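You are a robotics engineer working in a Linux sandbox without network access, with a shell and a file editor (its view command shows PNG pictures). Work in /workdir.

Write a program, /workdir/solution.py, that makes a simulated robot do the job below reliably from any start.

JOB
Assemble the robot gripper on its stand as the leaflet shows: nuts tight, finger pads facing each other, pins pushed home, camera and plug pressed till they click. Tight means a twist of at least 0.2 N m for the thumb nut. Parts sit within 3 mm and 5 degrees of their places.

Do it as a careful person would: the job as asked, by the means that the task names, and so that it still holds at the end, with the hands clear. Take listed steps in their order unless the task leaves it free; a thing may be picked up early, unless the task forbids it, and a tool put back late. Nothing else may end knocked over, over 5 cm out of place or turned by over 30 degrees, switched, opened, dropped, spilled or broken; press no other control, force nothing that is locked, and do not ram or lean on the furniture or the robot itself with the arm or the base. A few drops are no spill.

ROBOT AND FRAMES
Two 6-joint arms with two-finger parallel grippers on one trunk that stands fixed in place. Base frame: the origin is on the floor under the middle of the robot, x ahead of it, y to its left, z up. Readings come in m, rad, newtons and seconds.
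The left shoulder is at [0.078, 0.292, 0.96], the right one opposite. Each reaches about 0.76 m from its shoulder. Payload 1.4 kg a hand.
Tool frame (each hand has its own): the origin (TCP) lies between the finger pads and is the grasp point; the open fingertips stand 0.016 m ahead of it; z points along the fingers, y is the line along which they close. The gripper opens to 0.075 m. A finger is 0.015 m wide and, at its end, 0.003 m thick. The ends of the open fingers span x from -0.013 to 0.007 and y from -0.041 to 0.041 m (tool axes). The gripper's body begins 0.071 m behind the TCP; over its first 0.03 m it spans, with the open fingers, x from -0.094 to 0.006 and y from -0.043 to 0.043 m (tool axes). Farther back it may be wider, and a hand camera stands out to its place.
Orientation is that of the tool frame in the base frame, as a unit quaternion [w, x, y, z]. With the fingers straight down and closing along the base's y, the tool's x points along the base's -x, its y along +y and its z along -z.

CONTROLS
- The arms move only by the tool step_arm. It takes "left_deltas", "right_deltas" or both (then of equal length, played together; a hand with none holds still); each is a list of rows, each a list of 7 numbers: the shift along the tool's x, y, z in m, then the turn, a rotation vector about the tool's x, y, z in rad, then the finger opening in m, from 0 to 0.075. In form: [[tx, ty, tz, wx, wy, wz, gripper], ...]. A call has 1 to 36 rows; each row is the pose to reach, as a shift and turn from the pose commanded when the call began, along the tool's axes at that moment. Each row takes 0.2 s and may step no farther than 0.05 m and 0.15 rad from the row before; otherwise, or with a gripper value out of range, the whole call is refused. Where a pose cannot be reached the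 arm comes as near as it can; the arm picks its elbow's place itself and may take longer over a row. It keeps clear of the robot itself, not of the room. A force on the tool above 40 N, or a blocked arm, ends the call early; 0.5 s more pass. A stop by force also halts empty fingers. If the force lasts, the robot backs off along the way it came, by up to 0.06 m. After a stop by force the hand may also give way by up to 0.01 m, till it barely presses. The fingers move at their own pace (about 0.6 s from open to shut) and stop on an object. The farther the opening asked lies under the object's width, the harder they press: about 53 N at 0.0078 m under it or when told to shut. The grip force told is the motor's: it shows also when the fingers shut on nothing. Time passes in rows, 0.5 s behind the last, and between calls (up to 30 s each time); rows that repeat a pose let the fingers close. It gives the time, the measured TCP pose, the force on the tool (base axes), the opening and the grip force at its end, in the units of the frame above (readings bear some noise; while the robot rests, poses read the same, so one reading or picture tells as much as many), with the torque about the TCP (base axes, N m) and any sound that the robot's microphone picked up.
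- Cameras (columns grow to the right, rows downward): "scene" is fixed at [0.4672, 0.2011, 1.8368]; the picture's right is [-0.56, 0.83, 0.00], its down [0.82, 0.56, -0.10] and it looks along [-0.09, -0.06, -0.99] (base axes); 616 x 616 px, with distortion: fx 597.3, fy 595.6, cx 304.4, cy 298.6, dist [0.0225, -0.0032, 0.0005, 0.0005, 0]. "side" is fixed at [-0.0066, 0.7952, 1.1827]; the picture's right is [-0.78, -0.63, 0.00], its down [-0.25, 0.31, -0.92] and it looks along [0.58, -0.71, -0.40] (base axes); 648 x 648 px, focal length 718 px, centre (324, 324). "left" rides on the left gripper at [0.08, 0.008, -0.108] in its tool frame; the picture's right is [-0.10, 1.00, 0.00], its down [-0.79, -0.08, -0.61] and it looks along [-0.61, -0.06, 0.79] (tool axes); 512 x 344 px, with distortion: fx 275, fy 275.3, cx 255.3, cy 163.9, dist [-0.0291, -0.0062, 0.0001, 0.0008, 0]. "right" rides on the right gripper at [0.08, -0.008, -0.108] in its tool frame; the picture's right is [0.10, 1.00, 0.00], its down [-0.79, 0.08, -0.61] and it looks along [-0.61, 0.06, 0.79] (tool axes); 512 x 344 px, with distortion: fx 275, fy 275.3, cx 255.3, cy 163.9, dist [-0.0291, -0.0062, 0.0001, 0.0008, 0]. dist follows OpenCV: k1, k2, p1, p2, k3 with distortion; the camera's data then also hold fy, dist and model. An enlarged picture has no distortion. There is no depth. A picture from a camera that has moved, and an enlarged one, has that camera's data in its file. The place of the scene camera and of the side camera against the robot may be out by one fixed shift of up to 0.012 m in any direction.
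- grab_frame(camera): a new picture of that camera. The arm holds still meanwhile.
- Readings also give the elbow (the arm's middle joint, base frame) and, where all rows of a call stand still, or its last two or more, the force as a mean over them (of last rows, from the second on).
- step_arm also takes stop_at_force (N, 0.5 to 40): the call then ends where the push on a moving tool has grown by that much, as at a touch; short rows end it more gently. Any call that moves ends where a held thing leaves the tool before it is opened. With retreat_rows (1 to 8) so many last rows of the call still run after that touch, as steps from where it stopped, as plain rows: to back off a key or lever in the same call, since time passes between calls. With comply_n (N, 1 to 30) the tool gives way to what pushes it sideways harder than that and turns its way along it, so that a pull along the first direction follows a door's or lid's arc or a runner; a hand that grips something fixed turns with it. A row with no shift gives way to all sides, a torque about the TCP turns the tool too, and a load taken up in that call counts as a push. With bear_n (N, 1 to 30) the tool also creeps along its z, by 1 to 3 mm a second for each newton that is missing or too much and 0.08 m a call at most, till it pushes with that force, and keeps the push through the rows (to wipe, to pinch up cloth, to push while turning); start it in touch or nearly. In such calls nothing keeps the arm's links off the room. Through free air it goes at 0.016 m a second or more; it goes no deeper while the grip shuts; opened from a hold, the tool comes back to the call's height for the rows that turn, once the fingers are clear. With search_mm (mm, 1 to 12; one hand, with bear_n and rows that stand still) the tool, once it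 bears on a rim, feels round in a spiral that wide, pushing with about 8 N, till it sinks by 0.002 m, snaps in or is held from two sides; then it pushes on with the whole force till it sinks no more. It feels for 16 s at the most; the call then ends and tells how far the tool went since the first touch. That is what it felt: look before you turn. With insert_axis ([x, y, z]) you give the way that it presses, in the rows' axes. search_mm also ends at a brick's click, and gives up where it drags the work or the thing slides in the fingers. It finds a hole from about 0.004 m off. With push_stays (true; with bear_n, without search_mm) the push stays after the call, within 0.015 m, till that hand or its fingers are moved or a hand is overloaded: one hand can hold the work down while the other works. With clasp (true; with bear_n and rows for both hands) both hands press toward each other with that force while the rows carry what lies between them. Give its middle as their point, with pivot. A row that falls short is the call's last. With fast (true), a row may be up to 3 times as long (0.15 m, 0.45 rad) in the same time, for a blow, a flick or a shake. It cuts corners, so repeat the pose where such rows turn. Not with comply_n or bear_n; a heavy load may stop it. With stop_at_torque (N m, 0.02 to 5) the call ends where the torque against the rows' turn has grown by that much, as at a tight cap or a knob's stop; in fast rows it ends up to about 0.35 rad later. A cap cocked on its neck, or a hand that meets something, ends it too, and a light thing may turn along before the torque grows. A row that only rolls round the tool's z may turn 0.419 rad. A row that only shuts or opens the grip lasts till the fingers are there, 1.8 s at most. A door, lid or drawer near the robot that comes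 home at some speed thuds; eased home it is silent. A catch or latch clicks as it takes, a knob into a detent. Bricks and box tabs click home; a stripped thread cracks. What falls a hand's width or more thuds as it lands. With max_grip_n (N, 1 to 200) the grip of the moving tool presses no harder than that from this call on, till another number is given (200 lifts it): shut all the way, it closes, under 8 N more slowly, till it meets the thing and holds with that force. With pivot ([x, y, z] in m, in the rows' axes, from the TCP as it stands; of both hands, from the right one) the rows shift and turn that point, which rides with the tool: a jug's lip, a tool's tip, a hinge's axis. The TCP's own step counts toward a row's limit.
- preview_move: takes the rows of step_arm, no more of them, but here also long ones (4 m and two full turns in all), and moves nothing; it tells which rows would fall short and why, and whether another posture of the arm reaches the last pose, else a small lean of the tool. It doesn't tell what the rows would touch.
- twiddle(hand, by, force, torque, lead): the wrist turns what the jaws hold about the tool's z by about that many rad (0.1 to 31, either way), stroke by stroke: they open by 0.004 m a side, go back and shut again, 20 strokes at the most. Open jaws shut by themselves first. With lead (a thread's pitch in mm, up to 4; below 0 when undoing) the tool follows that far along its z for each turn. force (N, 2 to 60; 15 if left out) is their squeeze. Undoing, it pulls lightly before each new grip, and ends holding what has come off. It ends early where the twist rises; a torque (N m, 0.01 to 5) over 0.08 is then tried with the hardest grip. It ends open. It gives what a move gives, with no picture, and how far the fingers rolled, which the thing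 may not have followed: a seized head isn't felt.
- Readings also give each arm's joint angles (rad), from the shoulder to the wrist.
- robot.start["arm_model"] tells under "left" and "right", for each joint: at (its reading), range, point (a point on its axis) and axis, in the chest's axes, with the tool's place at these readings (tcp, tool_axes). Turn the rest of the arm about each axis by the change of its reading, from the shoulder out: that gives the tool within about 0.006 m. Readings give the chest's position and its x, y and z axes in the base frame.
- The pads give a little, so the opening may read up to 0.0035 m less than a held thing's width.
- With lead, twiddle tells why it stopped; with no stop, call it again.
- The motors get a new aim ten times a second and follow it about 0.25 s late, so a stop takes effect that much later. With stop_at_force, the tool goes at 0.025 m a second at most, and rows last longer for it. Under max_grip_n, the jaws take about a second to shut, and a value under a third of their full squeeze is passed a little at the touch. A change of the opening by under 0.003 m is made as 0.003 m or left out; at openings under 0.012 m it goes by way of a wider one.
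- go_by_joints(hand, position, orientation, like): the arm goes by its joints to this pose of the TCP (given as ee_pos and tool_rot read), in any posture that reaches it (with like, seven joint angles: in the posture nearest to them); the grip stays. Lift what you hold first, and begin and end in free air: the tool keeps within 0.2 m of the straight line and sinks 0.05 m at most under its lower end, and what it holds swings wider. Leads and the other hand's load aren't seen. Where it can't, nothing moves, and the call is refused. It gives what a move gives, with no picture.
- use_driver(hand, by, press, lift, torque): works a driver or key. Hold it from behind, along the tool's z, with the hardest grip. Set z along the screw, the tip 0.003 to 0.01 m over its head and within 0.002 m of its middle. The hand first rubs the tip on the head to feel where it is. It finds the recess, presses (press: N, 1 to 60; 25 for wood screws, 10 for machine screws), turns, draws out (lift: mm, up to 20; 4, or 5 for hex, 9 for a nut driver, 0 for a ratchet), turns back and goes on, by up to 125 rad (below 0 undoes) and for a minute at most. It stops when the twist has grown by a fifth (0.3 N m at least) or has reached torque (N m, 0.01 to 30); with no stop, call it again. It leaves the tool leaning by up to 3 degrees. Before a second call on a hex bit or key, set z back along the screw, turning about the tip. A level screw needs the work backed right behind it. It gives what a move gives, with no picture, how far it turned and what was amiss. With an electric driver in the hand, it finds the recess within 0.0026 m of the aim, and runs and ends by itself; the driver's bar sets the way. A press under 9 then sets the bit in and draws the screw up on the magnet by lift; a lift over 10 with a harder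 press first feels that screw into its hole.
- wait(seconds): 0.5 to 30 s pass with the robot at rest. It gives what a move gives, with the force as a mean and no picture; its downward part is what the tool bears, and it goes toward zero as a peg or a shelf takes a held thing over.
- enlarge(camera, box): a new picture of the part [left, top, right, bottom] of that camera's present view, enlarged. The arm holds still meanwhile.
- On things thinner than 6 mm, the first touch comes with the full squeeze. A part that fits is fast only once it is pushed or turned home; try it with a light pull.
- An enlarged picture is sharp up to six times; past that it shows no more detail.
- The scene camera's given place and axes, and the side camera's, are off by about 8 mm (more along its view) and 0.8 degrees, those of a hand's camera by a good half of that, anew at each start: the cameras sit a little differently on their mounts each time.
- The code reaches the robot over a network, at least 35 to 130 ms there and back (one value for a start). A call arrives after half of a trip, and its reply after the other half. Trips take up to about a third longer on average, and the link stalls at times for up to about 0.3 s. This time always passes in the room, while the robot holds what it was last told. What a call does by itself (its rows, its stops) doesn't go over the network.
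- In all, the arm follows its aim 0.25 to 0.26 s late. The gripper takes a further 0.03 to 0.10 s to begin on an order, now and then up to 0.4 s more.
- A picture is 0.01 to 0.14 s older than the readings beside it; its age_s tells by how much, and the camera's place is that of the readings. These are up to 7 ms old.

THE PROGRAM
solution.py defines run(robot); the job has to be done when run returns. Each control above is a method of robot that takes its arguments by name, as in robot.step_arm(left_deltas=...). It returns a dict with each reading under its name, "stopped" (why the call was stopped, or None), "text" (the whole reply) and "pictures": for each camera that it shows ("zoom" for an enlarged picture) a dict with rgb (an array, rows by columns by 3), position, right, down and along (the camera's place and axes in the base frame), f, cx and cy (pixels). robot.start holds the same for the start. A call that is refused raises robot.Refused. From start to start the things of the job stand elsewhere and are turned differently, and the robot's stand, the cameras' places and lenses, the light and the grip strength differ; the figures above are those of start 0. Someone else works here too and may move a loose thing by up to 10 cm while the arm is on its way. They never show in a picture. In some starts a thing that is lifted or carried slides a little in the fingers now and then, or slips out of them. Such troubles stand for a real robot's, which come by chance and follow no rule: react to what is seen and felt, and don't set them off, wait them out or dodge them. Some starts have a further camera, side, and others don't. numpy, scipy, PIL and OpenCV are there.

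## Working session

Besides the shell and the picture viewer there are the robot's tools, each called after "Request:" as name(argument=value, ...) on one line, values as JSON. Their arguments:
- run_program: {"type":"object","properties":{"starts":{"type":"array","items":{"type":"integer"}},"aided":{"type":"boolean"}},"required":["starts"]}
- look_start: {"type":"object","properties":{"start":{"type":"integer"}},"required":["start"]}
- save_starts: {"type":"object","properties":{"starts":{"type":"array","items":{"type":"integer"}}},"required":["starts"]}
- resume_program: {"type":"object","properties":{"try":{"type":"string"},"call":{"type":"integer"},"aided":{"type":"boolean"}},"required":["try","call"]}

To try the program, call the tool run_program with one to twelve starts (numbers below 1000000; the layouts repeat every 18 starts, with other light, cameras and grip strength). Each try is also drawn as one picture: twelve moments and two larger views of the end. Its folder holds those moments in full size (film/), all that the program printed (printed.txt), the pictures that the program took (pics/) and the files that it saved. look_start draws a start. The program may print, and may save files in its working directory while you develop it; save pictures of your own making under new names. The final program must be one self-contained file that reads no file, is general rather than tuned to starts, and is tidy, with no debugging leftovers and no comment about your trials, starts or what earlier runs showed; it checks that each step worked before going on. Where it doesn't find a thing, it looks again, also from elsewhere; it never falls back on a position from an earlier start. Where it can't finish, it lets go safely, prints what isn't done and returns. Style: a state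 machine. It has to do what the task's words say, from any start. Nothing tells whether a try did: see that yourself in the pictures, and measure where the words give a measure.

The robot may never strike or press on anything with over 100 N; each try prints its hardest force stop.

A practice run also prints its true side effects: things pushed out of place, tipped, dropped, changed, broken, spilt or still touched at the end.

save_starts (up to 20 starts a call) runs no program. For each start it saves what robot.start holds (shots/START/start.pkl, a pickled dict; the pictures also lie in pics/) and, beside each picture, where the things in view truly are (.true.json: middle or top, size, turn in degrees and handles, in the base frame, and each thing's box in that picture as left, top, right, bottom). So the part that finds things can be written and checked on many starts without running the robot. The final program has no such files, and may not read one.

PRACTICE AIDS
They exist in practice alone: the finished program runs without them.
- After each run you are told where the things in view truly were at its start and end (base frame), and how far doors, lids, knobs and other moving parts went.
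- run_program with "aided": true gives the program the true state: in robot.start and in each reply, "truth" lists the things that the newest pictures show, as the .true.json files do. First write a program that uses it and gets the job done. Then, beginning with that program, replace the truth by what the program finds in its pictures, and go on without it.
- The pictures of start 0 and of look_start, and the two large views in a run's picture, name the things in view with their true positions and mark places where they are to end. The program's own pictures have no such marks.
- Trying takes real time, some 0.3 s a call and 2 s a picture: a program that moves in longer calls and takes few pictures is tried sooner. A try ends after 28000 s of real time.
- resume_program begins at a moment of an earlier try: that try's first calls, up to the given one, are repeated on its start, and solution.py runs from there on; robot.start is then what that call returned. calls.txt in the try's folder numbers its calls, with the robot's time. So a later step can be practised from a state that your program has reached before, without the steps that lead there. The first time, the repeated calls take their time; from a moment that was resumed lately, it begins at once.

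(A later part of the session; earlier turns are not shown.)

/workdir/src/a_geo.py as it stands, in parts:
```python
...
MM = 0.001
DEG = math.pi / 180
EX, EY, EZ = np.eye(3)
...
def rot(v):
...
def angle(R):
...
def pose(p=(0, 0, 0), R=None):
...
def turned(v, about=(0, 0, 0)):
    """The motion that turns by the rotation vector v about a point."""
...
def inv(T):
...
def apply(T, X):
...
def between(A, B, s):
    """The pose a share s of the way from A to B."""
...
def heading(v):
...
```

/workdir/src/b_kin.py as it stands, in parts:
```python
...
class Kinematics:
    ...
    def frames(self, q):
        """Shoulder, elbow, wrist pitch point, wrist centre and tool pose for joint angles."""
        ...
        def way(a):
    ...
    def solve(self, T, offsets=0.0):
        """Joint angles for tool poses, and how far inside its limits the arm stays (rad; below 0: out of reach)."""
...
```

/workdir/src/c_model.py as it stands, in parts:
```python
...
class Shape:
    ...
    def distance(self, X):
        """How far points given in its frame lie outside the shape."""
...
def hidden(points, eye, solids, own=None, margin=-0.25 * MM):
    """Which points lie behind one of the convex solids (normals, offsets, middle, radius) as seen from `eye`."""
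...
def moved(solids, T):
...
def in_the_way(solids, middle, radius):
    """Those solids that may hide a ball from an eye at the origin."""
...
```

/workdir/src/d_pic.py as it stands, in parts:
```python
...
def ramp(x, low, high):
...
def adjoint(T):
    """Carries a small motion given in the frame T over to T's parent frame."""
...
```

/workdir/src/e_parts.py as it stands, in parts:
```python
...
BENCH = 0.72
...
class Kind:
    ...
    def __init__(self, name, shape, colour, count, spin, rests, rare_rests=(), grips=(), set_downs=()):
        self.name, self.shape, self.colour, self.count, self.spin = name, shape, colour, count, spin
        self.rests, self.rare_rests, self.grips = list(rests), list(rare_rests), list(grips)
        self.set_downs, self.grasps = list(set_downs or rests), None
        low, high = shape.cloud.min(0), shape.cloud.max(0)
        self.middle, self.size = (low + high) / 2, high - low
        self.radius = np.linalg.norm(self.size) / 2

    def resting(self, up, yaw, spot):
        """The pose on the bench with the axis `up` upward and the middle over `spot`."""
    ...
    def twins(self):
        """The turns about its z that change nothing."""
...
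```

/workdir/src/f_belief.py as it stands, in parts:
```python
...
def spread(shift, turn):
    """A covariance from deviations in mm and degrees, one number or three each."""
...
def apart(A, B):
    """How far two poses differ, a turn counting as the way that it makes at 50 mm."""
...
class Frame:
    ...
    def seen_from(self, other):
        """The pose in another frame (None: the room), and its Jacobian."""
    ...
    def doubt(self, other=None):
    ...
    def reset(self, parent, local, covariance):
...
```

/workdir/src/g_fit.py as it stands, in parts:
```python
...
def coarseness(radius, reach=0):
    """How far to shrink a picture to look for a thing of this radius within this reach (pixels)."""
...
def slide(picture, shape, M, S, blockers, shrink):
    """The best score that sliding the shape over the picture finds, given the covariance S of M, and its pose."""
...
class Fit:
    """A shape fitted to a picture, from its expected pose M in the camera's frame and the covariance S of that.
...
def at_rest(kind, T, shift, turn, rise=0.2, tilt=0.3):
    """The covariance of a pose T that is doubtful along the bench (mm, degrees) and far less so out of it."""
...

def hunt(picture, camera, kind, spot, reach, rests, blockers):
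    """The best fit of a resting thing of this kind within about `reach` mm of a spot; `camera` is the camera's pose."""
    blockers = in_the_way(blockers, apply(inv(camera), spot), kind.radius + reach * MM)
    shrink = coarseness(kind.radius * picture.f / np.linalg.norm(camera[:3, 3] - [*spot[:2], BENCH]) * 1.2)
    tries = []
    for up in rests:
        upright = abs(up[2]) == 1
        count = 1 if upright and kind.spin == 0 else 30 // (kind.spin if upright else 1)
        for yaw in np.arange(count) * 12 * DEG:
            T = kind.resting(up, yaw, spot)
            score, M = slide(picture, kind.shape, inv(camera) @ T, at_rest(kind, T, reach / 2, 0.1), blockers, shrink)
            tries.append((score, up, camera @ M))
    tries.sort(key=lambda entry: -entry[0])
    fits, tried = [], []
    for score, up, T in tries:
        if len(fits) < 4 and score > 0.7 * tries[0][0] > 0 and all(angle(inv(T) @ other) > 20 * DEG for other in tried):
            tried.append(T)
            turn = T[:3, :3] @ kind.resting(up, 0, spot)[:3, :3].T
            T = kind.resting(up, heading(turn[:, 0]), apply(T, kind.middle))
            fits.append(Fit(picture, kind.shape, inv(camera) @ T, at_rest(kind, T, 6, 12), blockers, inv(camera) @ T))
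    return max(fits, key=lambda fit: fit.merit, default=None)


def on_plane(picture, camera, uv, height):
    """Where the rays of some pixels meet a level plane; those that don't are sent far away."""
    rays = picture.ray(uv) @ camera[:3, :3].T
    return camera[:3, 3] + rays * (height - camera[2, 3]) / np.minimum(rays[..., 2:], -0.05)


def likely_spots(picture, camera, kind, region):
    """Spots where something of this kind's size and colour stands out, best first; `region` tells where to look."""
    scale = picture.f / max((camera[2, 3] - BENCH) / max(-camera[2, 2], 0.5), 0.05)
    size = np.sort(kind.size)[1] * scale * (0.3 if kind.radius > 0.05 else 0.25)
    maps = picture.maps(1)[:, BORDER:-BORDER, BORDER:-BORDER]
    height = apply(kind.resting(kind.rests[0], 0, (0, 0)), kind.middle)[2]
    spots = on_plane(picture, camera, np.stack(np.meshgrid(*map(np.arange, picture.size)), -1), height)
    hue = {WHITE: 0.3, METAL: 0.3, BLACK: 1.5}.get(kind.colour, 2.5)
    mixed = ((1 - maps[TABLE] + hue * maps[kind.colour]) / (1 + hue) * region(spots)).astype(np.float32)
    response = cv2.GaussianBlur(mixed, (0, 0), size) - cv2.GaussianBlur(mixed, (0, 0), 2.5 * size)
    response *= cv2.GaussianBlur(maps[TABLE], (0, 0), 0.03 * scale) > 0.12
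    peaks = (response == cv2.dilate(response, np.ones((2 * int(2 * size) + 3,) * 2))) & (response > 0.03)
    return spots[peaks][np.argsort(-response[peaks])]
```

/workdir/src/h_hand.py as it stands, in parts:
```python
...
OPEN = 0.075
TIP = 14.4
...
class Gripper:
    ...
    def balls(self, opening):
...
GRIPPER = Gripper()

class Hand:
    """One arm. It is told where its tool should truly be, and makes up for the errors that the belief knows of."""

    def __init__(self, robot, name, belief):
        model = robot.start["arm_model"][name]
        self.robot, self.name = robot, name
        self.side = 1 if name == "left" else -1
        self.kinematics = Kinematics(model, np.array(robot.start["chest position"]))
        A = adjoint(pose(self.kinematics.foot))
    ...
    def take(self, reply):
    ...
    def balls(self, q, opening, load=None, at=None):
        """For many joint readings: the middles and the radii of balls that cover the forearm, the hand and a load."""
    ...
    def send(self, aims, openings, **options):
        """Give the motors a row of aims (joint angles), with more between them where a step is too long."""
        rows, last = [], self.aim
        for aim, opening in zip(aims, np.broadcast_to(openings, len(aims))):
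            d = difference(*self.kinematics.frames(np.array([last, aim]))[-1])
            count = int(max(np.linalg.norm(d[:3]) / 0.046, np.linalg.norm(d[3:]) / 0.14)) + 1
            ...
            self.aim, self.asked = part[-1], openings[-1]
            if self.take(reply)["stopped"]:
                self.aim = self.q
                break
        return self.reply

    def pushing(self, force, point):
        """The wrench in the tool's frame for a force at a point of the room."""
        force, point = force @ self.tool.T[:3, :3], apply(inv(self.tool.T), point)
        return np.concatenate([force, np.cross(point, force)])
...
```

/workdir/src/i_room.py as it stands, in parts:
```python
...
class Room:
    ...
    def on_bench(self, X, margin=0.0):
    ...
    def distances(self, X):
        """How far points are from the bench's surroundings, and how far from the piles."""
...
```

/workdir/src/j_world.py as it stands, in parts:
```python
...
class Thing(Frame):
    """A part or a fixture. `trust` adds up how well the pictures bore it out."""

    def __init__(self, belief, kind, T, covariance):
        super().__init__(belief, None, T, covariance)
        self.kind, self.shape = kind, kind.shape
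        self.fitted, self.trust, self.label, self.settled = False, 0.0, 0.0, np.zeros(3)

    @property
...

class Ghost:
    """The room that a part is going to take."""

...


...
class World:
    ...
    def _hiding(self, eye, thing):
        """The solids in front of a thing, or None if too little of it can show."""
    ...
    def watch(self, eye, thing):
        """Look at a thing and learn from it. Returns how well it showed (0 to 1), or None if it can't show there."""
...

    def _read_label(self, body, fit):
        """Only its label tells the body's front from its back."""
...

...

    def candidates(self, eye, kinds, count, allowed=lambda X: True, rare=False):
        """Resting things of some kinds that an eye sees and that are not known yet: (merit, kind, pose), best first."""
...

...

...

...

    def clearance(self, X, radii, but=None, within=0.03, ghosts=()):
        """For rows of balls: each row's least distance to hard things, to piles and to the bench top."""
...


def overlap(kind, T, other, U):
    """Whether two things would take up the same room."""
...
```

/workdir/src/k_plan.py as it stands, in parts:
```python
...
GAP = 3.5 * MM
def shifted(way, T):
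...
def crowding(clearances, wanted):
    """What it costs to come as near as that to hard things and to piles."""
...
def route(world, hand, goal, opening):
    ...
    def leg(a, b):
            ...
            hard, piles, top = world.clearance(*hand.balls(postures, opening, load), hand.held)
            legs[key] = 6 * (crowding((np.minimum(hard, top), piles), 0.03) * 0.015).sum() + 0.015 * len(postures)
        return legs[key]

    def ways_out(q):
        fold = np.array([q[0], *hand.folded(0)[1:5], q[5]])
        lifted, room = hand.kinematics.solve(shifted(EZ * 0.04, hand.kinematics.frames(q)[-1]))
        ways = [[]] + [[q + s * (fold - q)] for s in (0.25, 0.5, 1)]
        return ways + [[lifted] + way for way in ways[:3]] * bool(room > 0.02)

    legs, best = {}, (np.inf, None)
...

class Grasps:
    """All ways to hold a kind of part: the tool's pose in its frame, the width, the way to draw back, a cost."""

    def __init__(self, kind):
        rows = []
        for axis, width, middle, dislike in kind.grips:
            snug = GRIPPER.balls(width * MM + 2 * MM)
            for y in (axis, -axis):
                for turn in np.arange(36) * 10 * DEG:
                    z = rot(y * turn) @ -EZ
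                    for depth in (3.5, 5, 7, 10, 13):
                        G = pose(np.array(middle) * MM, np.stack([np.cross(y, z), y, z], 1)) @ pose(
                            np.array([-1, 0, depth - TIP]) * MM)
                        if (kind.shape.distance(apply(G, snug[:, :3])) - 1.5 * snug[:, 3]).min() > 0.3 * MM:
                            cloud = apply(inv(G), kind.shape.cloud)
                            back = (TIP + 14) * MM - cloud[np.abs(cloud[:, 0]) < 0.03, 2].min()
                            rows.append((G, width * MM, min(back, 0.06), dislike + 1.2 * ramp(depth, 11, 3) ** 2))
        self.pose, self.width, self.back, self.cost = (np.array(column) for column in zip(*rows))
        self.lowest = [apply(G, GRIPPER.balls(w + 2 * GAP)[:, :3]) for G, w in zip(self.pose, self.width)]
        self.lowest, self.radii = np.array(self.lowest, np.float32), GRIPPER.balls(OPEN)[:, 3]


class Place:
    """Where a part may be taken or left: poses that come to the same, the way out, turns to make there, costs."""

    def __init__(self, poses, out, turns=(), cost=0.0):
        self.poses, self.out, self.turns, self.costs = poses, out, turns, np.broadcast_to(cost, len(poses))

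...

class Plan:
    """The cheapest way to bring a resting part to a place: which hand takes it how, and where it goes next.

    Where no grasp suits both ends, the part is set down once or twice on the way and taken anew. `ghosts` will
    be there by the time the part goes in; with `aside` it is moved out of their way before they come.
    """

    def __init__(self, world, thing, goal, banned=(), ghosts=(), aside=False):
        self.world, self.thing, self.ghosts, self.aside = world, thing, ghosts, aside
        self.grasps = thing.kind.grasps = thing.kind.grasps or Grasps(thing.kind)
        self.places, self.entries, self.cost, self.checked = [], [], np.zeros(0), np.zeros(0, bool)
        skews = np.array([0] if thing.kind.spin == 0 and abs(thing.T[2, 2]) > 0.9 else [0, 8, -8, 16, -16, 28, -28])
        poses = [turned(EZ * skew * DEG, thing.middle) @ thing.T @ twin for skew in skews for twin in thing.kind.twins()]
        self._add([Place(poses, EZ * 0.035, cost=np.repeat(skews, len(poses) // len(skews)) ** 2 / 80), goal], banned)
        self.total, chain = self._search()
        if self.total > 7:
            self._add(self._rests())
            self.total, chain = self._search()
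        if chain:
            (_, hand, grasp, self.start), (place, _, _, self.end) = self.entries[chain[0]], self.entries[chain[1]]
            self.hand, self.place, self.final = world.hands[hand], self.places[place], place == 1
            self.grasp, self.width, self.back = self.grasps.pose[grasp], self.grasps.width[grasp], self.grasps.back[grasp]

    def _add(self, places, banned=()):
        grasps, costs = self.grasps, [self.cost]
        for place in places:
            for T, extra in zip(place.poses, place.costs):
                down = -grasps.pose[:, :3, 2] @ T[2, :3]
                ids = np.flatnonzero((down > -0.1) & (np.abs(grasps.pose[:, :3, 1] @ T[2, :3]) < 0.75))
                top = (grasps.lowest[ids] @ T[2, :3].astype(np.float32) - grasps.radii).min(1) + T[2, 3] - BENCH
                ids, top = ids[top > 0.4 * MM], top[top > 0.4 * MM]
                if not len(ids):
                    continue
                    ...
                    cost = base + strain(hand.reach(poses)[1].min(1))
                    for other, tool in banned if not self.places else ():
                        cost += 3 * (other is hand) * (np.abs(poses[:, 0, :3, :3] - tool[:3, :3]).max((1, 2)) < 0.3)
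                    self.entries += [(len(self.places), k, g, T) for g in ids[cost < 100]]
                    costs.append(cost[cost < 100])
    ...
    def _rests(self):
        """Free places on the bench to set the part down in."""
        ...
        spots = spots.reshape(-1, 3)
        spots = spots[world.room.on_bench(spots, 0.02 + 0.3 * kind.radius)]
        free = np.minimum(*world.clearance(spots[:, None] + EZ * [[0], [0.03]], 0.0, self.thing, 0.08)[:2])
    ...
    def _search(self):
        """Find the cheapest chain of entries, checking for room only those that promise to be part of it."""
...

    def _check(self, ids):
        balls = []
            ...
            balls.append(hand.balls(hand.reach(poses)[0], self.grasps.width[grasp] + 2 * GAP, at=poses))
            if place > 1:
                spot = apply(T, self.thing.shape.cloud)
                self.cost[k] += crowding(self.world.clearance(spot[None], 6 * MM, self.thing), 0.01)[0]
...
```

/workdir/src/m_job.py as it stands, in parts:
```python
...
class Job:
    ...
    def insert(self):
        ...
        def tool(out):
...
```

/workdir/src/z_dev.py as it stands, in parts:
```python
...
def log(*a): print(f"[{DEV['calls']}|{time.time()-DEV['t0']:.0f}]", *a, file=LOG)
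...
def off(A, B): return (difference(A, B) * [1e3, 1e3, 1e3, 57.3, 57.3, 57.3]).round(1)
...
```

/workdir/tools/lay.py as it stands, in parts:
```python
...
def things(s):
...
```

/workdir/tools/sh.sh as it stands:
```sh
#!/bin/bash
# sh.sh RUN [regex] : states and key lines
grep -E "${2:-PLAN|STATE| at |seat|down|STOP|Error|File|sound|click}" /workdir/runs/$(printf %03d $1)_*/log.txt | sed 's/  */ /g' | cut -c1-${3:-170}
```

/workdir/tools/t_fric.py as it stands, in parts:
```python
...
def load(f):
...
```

```bash
cd /workdir; cp -r src /tmp/src_023; python3 - <<'E'
import sys; sys.path.insert(0,'tools'); from ed import *
# ---- fitting
between('g_fit.py','def hunt(','def on_plane','''def laid_flat(kind, T):
    """The pose at rest on the bench that is nearest to T."""
    up = max(kind.rests + kind.rare_rests, key=lambda axis: axis @ T[2, :3])
    turn = T[:3, :3] @ kind.resting(up, 0, (0, 0))[:3, :3].T
    return kind.resting(up, heading(turn[:, 0]), apply(T, kind.middle))


def hunt(picture, camera, kind, spot, reach, blockers, thorough=False, rise=0.0):
    """The best fit of a resting thing of this kind within about `reach` mm of a spot; `camera` is the camera's pose.

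    A thorough hunt also tries the rarer ways to rest, and whether the thing leans on something.
    """
    blockers = in_the_way(blockers, apply(inv(camera), spot), kind.radius + reach * MM)
    camera = pose(-EZ * rise) @ camera
    shrink = coarseness(kind.radius * picture.f / np.linalg.norm(camera[:3, 3] - [*spot[:2], BENCH]) * 1.2)
    tries = []
    for up in kind.rests + kind.rare_rests * thorough:
        upright = abs(up[2]) == 1
        count = 1 if upright and kind.spin == 0 else 30 // (kind.spin if upright else 1)
        for yaw in np.arange(count) * 12 * DEG:
            T = kind.resting(up, yaw, spot)
            score, M = slide(picture, kind.shape, inv(camera) @ T, at_rest(kind, T, reach / 2, 0.1), blockers, shrink)
            tries.append((score, laid_flat(kind, camera @ M)))
    tries.sort(key=lambda entry: -entry[0])

    def fit(T, *doubt):
        return Fit(picture, kind.shape, inv(camera) @ T, at_rest(kind, T, 6, 12, *doubt), blockers, inv(camera) @ T)

    tried = []
    for score, T in tries:
        if len(tried) < 4 + 2 * thorough and score > 0.7 * tries[0][0] > 0:
            tried += [T] * all(angle(inv(T) @ other) > 20 * DEG for other in tried)
    fits = sorted((fit(T, 0.8, 0.5) for T in tried), key=lambda entry: -entry.merit)
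    if thorough and fits and fits[0].merit < 0.6:
        for T in [camera @ flat.M for flat in fits[:3]]:
            for tilt in (0 * EX, EX, -EX, EY, -EY):
                leaning = fit(turned(tilt * 14 * DEG, apply(T, kind.middle)) @ T, 5, 8)
                fits += [leaning] * (leaning.merit > fits[0].merit + 0.1)
    return max(fits, key=lambda entry: entry.merit, default=None)


''')
# ---- hand
sub('h_hand.py','''class Hand:''','''class Mishap(Exception):
    """A move did not go as it should."""


class Hand:''')
sub('h_hand.py','''            if self.take(reply)["stopped"]:
                self.aim = self.q
                break
        return self.reply''','''            if self.take(reply)["stopped"]:
                self.aim = self.q
                break
        if self.held and self.asked == 0 and self.opening < 3 * MM:
            raise Mishap(f"the {self.held.kind.name} has left the hand")
        if self.reply["stopped"] and not options:
            raise Mishap(self.reply["stopped"])
        return self.reply''')
# ---- world
sub('j_world.py','''    def _read_label(''','''    def examine(self, eye, thing):
        """Watch a loose thing, after trying whether it lies, or sits in the jaws, otherwise than believed."""
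        kind, blockers = thing.kind, self._hiding(eye, thing)
        picture = None if blockers is None else self.picture(eye, apply(thing.T, thing.shape.cloud), 0.012)
        if picture is None:
            return None
        fit = Fit(picture, thing.shape, thing.seen_from(eye.frame)[0], thing.doubt(eye.frame), blockers)
        if thing.parent:
            starts = [turned(EY * turn * DEG, EZ * 0.008) @ thing.local for turn in range(-20, 21, 4)]
            rival = max((Fit(picture, thing.shape, inv(eye.frame.local) @ local, in_jaws(local, 3), blockers)
                         for local in starts), key=lambda entry: entry.merit)
        else:
            rival = hunt(picture, eye.frame.T, kind, thing.middle, 15, self.blockers(eye, thing), True)
        log('examine', kind.name, f'{fit.merit:.2f} sur {fit.surprise:.0f}', rival and f'{rival.merit:.2f} {off(fit.M, rival.M)}')
        if rival and rival.merit > max((fit.merit + 0.04) * (fit.surprise < 30), 0.35):
            if thing.parent:
                thing.reset(thing.parent, eye.frame.local @ rival.M, in_jaws(eye.frame.local @ rival.M, 3))
            else:
                thing.lay(eye.frame.T @ rival.M)
        return self.watch(eye, thing)

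    def _read_label(''')
sub('j_world.py','''    def __init__(self, belief, kind, T, covariance):
        super().__init__(belief, None, T, covariance)
        self.kind, self.shape = kind, kind.shape
        self.fitted, self.trust, self.label, self.settled = False, 0.0, 0.0, np.zeros(3)
''','''    def __init__(self, belief, kind, T):
        super().__init__(belief, None, T, spread(0.05, 0.05))
        self.kind, self.shape = kind, kind.shape
        self.fitted, self.trust, self.label, self.settled = False, 0.0, 0.0, np.zeros(3)

    def lay(self, T):
        """Believe no more than that it rests about at T: flat on the bench, if that is nearly so."""
        flat = laid_flat(self.kind, T)
        if apart(flat, T) < 3.5 * MM:
            self.reset(None, flat, at_rest(self.kind, flat, 15, 5, 0.4, 0.5))
        else:
            self.reset(None, T, at_rest(self.kind, T, 15, 5, 5, 5))
        self.label = 0.0
''')
sub('j_world.py','''class Ghost:''','''def in_jaws(local, size):
    """The covariance of a held thing's pose, which the jaws fix only along the line in which they close."""
    A = adjoint(inv(local))
    return A @ spread([size, 0.25, size], [0.4, size + 1, 0.4]) @ A.T


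class Ghost:''')
between('j_world.py','    def candidates(','    def clearance','''    def candidates(self, eye, kinds, count, near=None, thorough=False, rise=0.0, but=None):
        """Resting things of some kinds that an eye sees and that are not known yet: (merit, kind, pose), best first."""
        whole, camera, found = self.picture(eye), eye.frame.T, []
        blockers = self.blockers(eye, but)

        def region(X):
            reach = np.min([np.linalg.norm((X - hand.kinematics.foot)[..., :2], axis=-1) for hand in self.hands], 0)
            return ((reach < 0.78) & (self.room.on_bench(X, 0.002) if self.room else X[..., 0] > 0.25)
                    & (near is None or np.linalg.norm((X - near)[..., :2], axis=-1) < 0.16))

        for kind in kinds:
            reach = max(0.6 * kind.radius, 0.015)
            spots = likely_spots(whole, camera, kind, region, rise)
            spots = spots[~hidden(apply(inv(camera), spots), np.zeros(3), blockers, None, 0.0)]
            if self.room and len(spots):
                spots = spots[self.room.distances(spots)[0] > -0.025]
            for spot in spots[:count]:
                picture = self.picture(eye, spot[None], 1.2 * kind.radius + reach)
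                fit = picture and hunt(picture, camera, kind, spot, reach / MM, blockers, thorough, rise)
                if fit and fit.merit > 0.33 and fit.shown > 1.2 * kind.radius:
                    found.append((fit.merit * math.sqrt(fit.sight.framed), kind, camera @ fit.M))
        found.sort(key=lambda entry: -entry[0])
        best, known = [], [(0, thing.kind, thing.T) for thing in self.things if thing is not but]
        for merit, kind, T in found:
            if not any(overlap(kind, T, other, U) for _, other, U in best + known):
                best.append((merit, kind, T))
        return best

    def add(self, eye, kind, T):
        thing = Thing(self.belief, kind, T)
        thing.lay(T)
        self.things.append(thing)
        self.watch(eye, thing)
        return thing

''')
sub('g_fit.py','def likely_spots(picture, camera, kind, region):','def likely_spots(picture, camera, kind, region, rise):')
sub('g_fit.py','(0, 0)), kind.middle)[2]\n','(0, 0)), kind.middle)[2] + rise\n')
# ---- plan
sub('k_plan.py','''            legs[key] = 6 * (crowding((np.minimum(hard, top), piles), 0.03) * 0.015).sum() + 0.015 * len(postures)
''','''            costs = 1 + 6 * crowding((np.minimum(hard, top), piles), 0.03)
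            if hand.held:
                costs += 3 * ~world.room.on_bench(hand.kinematics.frames(postures)[-1][:, :3, 3], 0.04)
            legs[key] = 0.015 * costs.sum()
''')
sub('k_plan.py','''        lifted, room = hand.kinematics.solve(shifted(EZ * 0.04, hand.kinematics.frames(q)[-1]))
        ways = [[]] + [[q + s * (fold - q)] for s in (0.25, 0.5, 1)]
        return ways + [[lifted] + way for way in ways[:3]] * bool(room > 0.02)
''','''        lifted, room = hand.kinematics.solve(np.array([pose(EZ * h) for h in (0.04, 0.1)]) @ hand.kinematics.frames(q)[-1])
        ways = [[]] + [[q + s * (fold - q)] for s in (0.25, 0.5, 1)]
        return ways + [[lifted[0]] + way for way in ways[:3]] * bool(room[0] > 0.02) + [[lifted[1]]] * bool(room[1] > 0.02)
''')
between('k_plan.py','class Grasps','class Place','''class Grasps:
    """Ways to hold a part: the tool's pose in its frame, the width, the way to draw back, a cost."""

    def __init__(self, kind, rows):
        self.pose, self.width, self.cost = (np.array(column) for column in zip(*rows))
        clouds = [apply(inv(G), kind.shape.cloud) for G in self.pose]
        self.back = np.array([(TIP + 14) * MM - X[np.abs(X[:, 0]) < 0.03, 2].min(initial=0.01) for X in clouds]).clip(0, 0.06)
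        self.balls = np.array([apply(G, GRIPPER.balls(w + 2 * GAP)[:, :3]) for G, w, _ in rows], np.float32)
        self.radii = GRIPPER.balls(OPEN)[:, 3]


@functools.lru_cache(None)
def ways_to_hold(kind):
    rows = []
    for axis, width, middle, dislike in kind.grips:
        snug = GRIPPER.balls(width * MM + 2 * MM)
        for y in (axis, -axis):
            for turn in np.arange(36) * 10 * DEG:
                z = rot(y * turn) @ -EZ
                for depth in (3.5, 5, 7, 10, 13):
                    G = pose(np.array(middle) * MM, np.stack([np.cross(y, z), y, z], 1)) @ pose((EZ * (depth - TIP) - EX) * MM)
                    if (kind.shape.distance(apply(G, snug[:, :3])) - 1.5 * snug[:, 3]).min() > 0.3 * MM:
                        rows.append((G, width * MM, dislike + 1.2 * ramp(depth, 11, 3) ** 2))
    return rows


''')
between('k_plan.py','class Plan:','    def _add(','''class Plan:
    """The cheapest way to bring a part to a place: which hand takes it how, and where it goes next.

    Where no grasp suits both ends, the part is set down once or twice on the way and taken anew. `ghosts` will
    be there by the time the part goes in; with `aside` it is set down first, out of their way.
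    """

    def __init__(self, world, thing, goal, banned=(), ghosts=(), aside=False):
        self.world, self.thing, self.ghosts, self.aside, self.banned = world, thing, ghosts, aside, banned
        self.places, self.entries, self.cost, self.checked = [], [], np.zeros(0), np.zeros(0, bool)
        holder = next((hand for hand in world.hands if hand.held is thing), None)
        self.grasps = Grasps(thing.kind, ways_to_hold(thing.kind) + [(inv(thing.local), holder.opening + MM, 0)] * bool(holder)
                             if holder else ways_to_hold(thing.kind))
        if holder:
            self.places.append(None)
            self.entries.append((0, world.hands.index(holder), len(self.grasps.pose) - 1, thing.T))
            self.cost, self.checked = np.zeros(1), np.ones(1, bool)
        else:
            skews = np.array([0] if thing.kind.spin == 0 and abs(thing.T[2, 2]) > 0.9 else [0, 8, -8, 16, -16, 28, -28])
            poses = [turned(EZ * skew * DEG, thing.middle) @ thing.T @ twin for skew in skews for twin in thing.kind.twins()]
            self._add([Place(poses, EZ * 0.035, cost=np.repeat(skews, len(poses) // len(skews)) ** 2 / 80)])
        self._add([goal])
        self.total, chain = self._search()
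        if self.total > 7:
            self._add(self._rests())
            self.total, chain = self._search()
        if chain:
            (_, hand, grasp, start), (place, _, _, self.end) = self.entries[chain[0]], self.entries[chain[1]]
            self.hand, self.final, self.skew = world.hands[hand], place == 1, inv(thing.T) @ start
            self.grasp, self.width, self.back = self.grasps.pose[grasp], self.grasps.width[grasp], self.grasps.back[grasp]

''')
sub('k_plan.py',''' + [(inv(thing.local), holder.opening + MM, 0)] * bool(holder)
                             if holder else ways_to_hold(thing.kind))''',''' + ([(inv(thing.local), holder.opening + MM, 0)] if holder else []))''')
sub('k_plan.py','def _add(self, places, banned=()):','def _add(self, places):')
sub('k_plan.py','grasps.lowest[ids]','grasps.balls[ids]')
sub('k_plan.py','''                    for other, tool in banned if not self.places else ():
                        cost += 3 * (other is hand) * (np.abs(poses[:, 0, :3, :3] - tool[:3, :3]).max((1, 2)) < 0.3)
''','''                    for other, tool in self.banned:
                        alike = np.abs(poses[:, 0, :3] - tool[:3]) < [0.3, 0.3, 0.3, 0.03]
                        cost += 3 * (other is hand) * alike.all((1, 2))
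''')
sub('k_plan.py','''            if place > 1:
''','''            if place == 1:
                self.cost[k] += 8 * self._unseen(hand, T, poses[0])
            if place > 1:
''')
sub('k_plan.py','''    def _check(self, ids):''','''    def _unseen(self, hand, T, tool):
        """The share of the part that other things hide from the hand's camera just before it goes in."""
        out = pose(self.places[1].out * 0.8)
        solids = [solid for thing in (*self.world.things, *self.ghosts) if thing is not self.thing
                  and np.linalg.norm(thing.middle - T[:3, 3]) < 0.15 for solid in moved(thing.shape.solids, thing.T)]
        return hidden(apply(out @ T, self.thing.shape.cloud[::3]), (out @ tool @ hand.mount)[:3, 3], solids).mean()

    def _check(self, ids):''')
sub('k_plan.py','0.02 + 0.3 * kind.radius)]','0.03 + 0.3 * kind.radius)]')
sub('e_parts.py','self.set_downs, self.grasps = list(set_downs or rests), None','self.set_downs = list(set_downs or rests)')
E
grep -n "stopped\|sound" runs/023_start0/calls.txt | head -3; python3 - <<'E'
import pickle
s=pickle.load(open('/workdir/shots/0/start.pkl','rb'));print(list(s.keys()))
E
grep -ho "sound.*\|heard.*\|thud.*" runs/0[01]*/log.txt runs/*/printed.txt | sort | uniq -c | sort -rn | head -5; grep -h STOP runs/0[12]*/log.txt | sed 's/.*STOP//' | sed 's/[0-9.]\+/N/g' | sort | uniq -c
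```

```text
['stopped', 'text', 'time', 'left_ee_pos', 'left_tool_rot', 'left_wrist_force', 'left_wrist_torque', 'left_opening', 'left_grasp_force', 'left_joint angles', 'left_elbow', 'right_ee_pos', 'right_tool_rot', 'right_wrist_force', 'right_wrist_torque', 'right_opening', 'right_grasp_force', 'right_joint angles', 'right_elbow', 'chest position', 'chest axes', 'pictures', 'arm_model']
      2  stopped in row N (left hand): the torque grew by the amount asked; the commanded pose is now the measured one 
      4  stopped in row N (left hand): the torque grew by the amount asked; the commanded pose is now the measured one stopped in row N (left hand): the torque grew by the amount asked; the commanded pose is now the measured one
      2  stopped in row N (right hand): the torque grew by the amount asked; the commanded pose is now the measured one 
```

```bash
cd /workdir; grep -h " o [0-9.]* 5[0-9]\.\| o [0-9.]* 4[0-9]\." runs/01[5-7]*/log.txt runs/022*/log.txt | grep -o " o [0-9.]* " | sort | uniq -c | awk '$1>3' | tr '\n' ';'; echo; tools/sh.sh 22 'PLAN|stroke' | head -40; grep -h "fit#" runs/017*/log.txt runs/022*/log.txt | grep -v jaws | awk '{n=$4; gsub(/[0-9]/,"",n); m=$6*(0.4+0.6*$8); k=$3=="scene"?"S":"H"; a[k" "n]=a[k" "n]" "sprintf("%.0f",m*100)} END{for(k in a) print k, a[k]}' | sort | cut -c1-260
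```

```text
     16  o 17.0 ;     18  o 24.4 ;     41  o 24.5 ;     17  o 24.6 ;     20  o 24.7 ;     31  o 25.0 ;
[378|189] at stroke 91 False [ 1.6 -1.6 3.4 0.1 -0.8 -45.4]
[380|197] at stroke 92 False [ 2.3 -1.8 3.3 -0.1 -1.2 -45.7]
[382|202] at stroke 92 False [ 0.7 -1.3 2.8 0.1 -1. -45.7]
[384|209] at stroke 92 False [ 2.1 -1.6 3.6 0.1 -1.2 -45.9]
[386|215] at stroke 91 False [ 1.1 -1.2 3.6 0.2 -1.1 -45.2]
[388|221] at stroke 92 False [ 1.6 -1.6 3.1 -0. -1.2 -45.8]
[390|228] at stroke 91 False [ 1.6 -1.6 2.7 0.1 -1.1 -45.6]
[392|237] at stroke 92 False [ 2.1 -1.7 3.1 0.1 -1.2 -45.9]
[394|243] at stroke 92 False [ 0.9 -1.4 3.1 -0. -1.1 -46. ]
[396|250] at stroke 91 False [ 2.6 -1.7 4.6 0. -1.3 -45.2]
[398|256] at stroke 92 False [ 1.2 -1.6 2.9 -0.1 -1. -45.8]
[400|262] at stroke 91 False [ 2. -1.6 3. 0.1 -1.3 -45.5]
[402|268] at stroke 92 False [ 2.6 -0.7 3.6 0.2 -1.2 -45.8]
[404|274] at stroke 92 False [ 1. -1.4 3.4 -0. -1.2 -45.8]
[406|283] at stroke 92 False [ 1.3 -1.4 3.3 -0. -1.4 -45.7]
[408|292] at stroke 92 False [ 0.9 -1.6 3.4 -0.1 -1.3 -46. ]
[410|302] at stroke 91 False [ 2.3 -1.7 4.1 -0.1 -1.2 -45.2]
[412|311] at stroke 91 False [ 2.1 -1.8 3.6 0. -1.2 -45.5]
[414|320] at stroke 91 False [ 2.7 -1.2 3.9 0.2 -1.2 -45.7]
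[416|331] at stroke 92 False [ 1.3 -1.2 2.1 -0.1 -0.7 -46.1]
[418|340] at stroke 92 False [ 1.8 -1.8 2.5 0.1 -1. -45.8]
[420|350] at stroke 91 False [ 1.8 -1.5 3.5 0.1 -1.1 -45.6]
[422|361] at stroke 91 False [ 3. -1.9 3.2 0.1 -1.1 -45.4]
[424|372] at stroke 63 True [ 3.8 1.3 4.4 0.4 -1. -17. ]
[426|378] at stroke 4 True [ 2. 3.2 2.7 0.4 0. 41.5]
[430|385] PLAN thumb nut right 18.6 True take [ 0.598 -0.475 -0.645] leave [ 0.549 0.534 -0.643] [0.482 0.053 0.792]
[478|431] at stroke 92 False [ -0.4 2. 7.7 0.9 0.4 -45.7]
[480|438] at stroke 91 False [ -0.4 1.6 5.4 0.6 0.5 -45.3]
[482|445] at stroke 91 False [ -0.4 1.1 5.6 0.6 0.3 -45.6]
[484|453] at stroke 92 False [ -0.5 0.8 5.4 0.7 0.5 -45.7]
[486|459] at stroke 91 False [ -0.3 0.9 5.7 0.6 0.4 -45.6]
[488|467] at stroke 91 False [ -0.1 2. 5.4 0.8 0.5 -45.4]
[490|476] at stroke 91 False [ -0.4 0.3 6.2 0.4 0.1 -45.5]
[492|484] at stroke 91 False [ -0.5 1.9 6.1 1.1 0.5 -45.6]
[494|492] at stroke 92 False [ 0. 2.2 6.3 0.7 0.4 -45.8]
[496|500] at stroke 92 False [ -0.2 1. 7.1 0.6 0.4 -45.7]
[498|508] at stroke 92 False [ -0.4 0.3 6.3 0.7 0.4 -45.7]
[500|517] at stroke 92 False [ -0.5 0.7 6.4 0.8 0.5 -45.8]
[502|526] at stroke 92 False [ -0.4 0.7 6.8 1.1 0.6 -45.7]
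[504|534] at stroke 92 False [ -0.2 1.9 7.9 1.1 0.5 -45.9]
H body  43 49 47 70 70 68 68 71 70 71 72 70 69 69 68 67 66 70 46 47 53 69 68 68 68 68 69 69
H bracket  82 86 22 85 84 84 82 84 79 79 79 79 79 79 76 77 77 77 70 73 52 85 88
H camera  54 51 49 51 49 49 50 60 57 58 55 51 56
H finger  59 53 63 67 71 65 71 71 74 60 63 70 70 63 71 73 71 80 80 74 78 66 61 70
H nut  67 67 65 47 42 42 50 43 44 41 43 44 45 45 44 40 42 24 60 56 41 46 44 38 39 56 40 41 39 38 42 37
H pin  75
H plate  76 76 77 69 67 65 60 60 62 63 62 58 84 61 57 74 22 30 24
H plug  55
H stand  71 70 61 40 40 86 86 87 72 82 47 61 60 62 66 60 56 68 82 80 82 85 82 89 44 45 45 51 50 49 49 52 53 55 48 40 40 42 32 39 63 94
H tray  29 59 33
```

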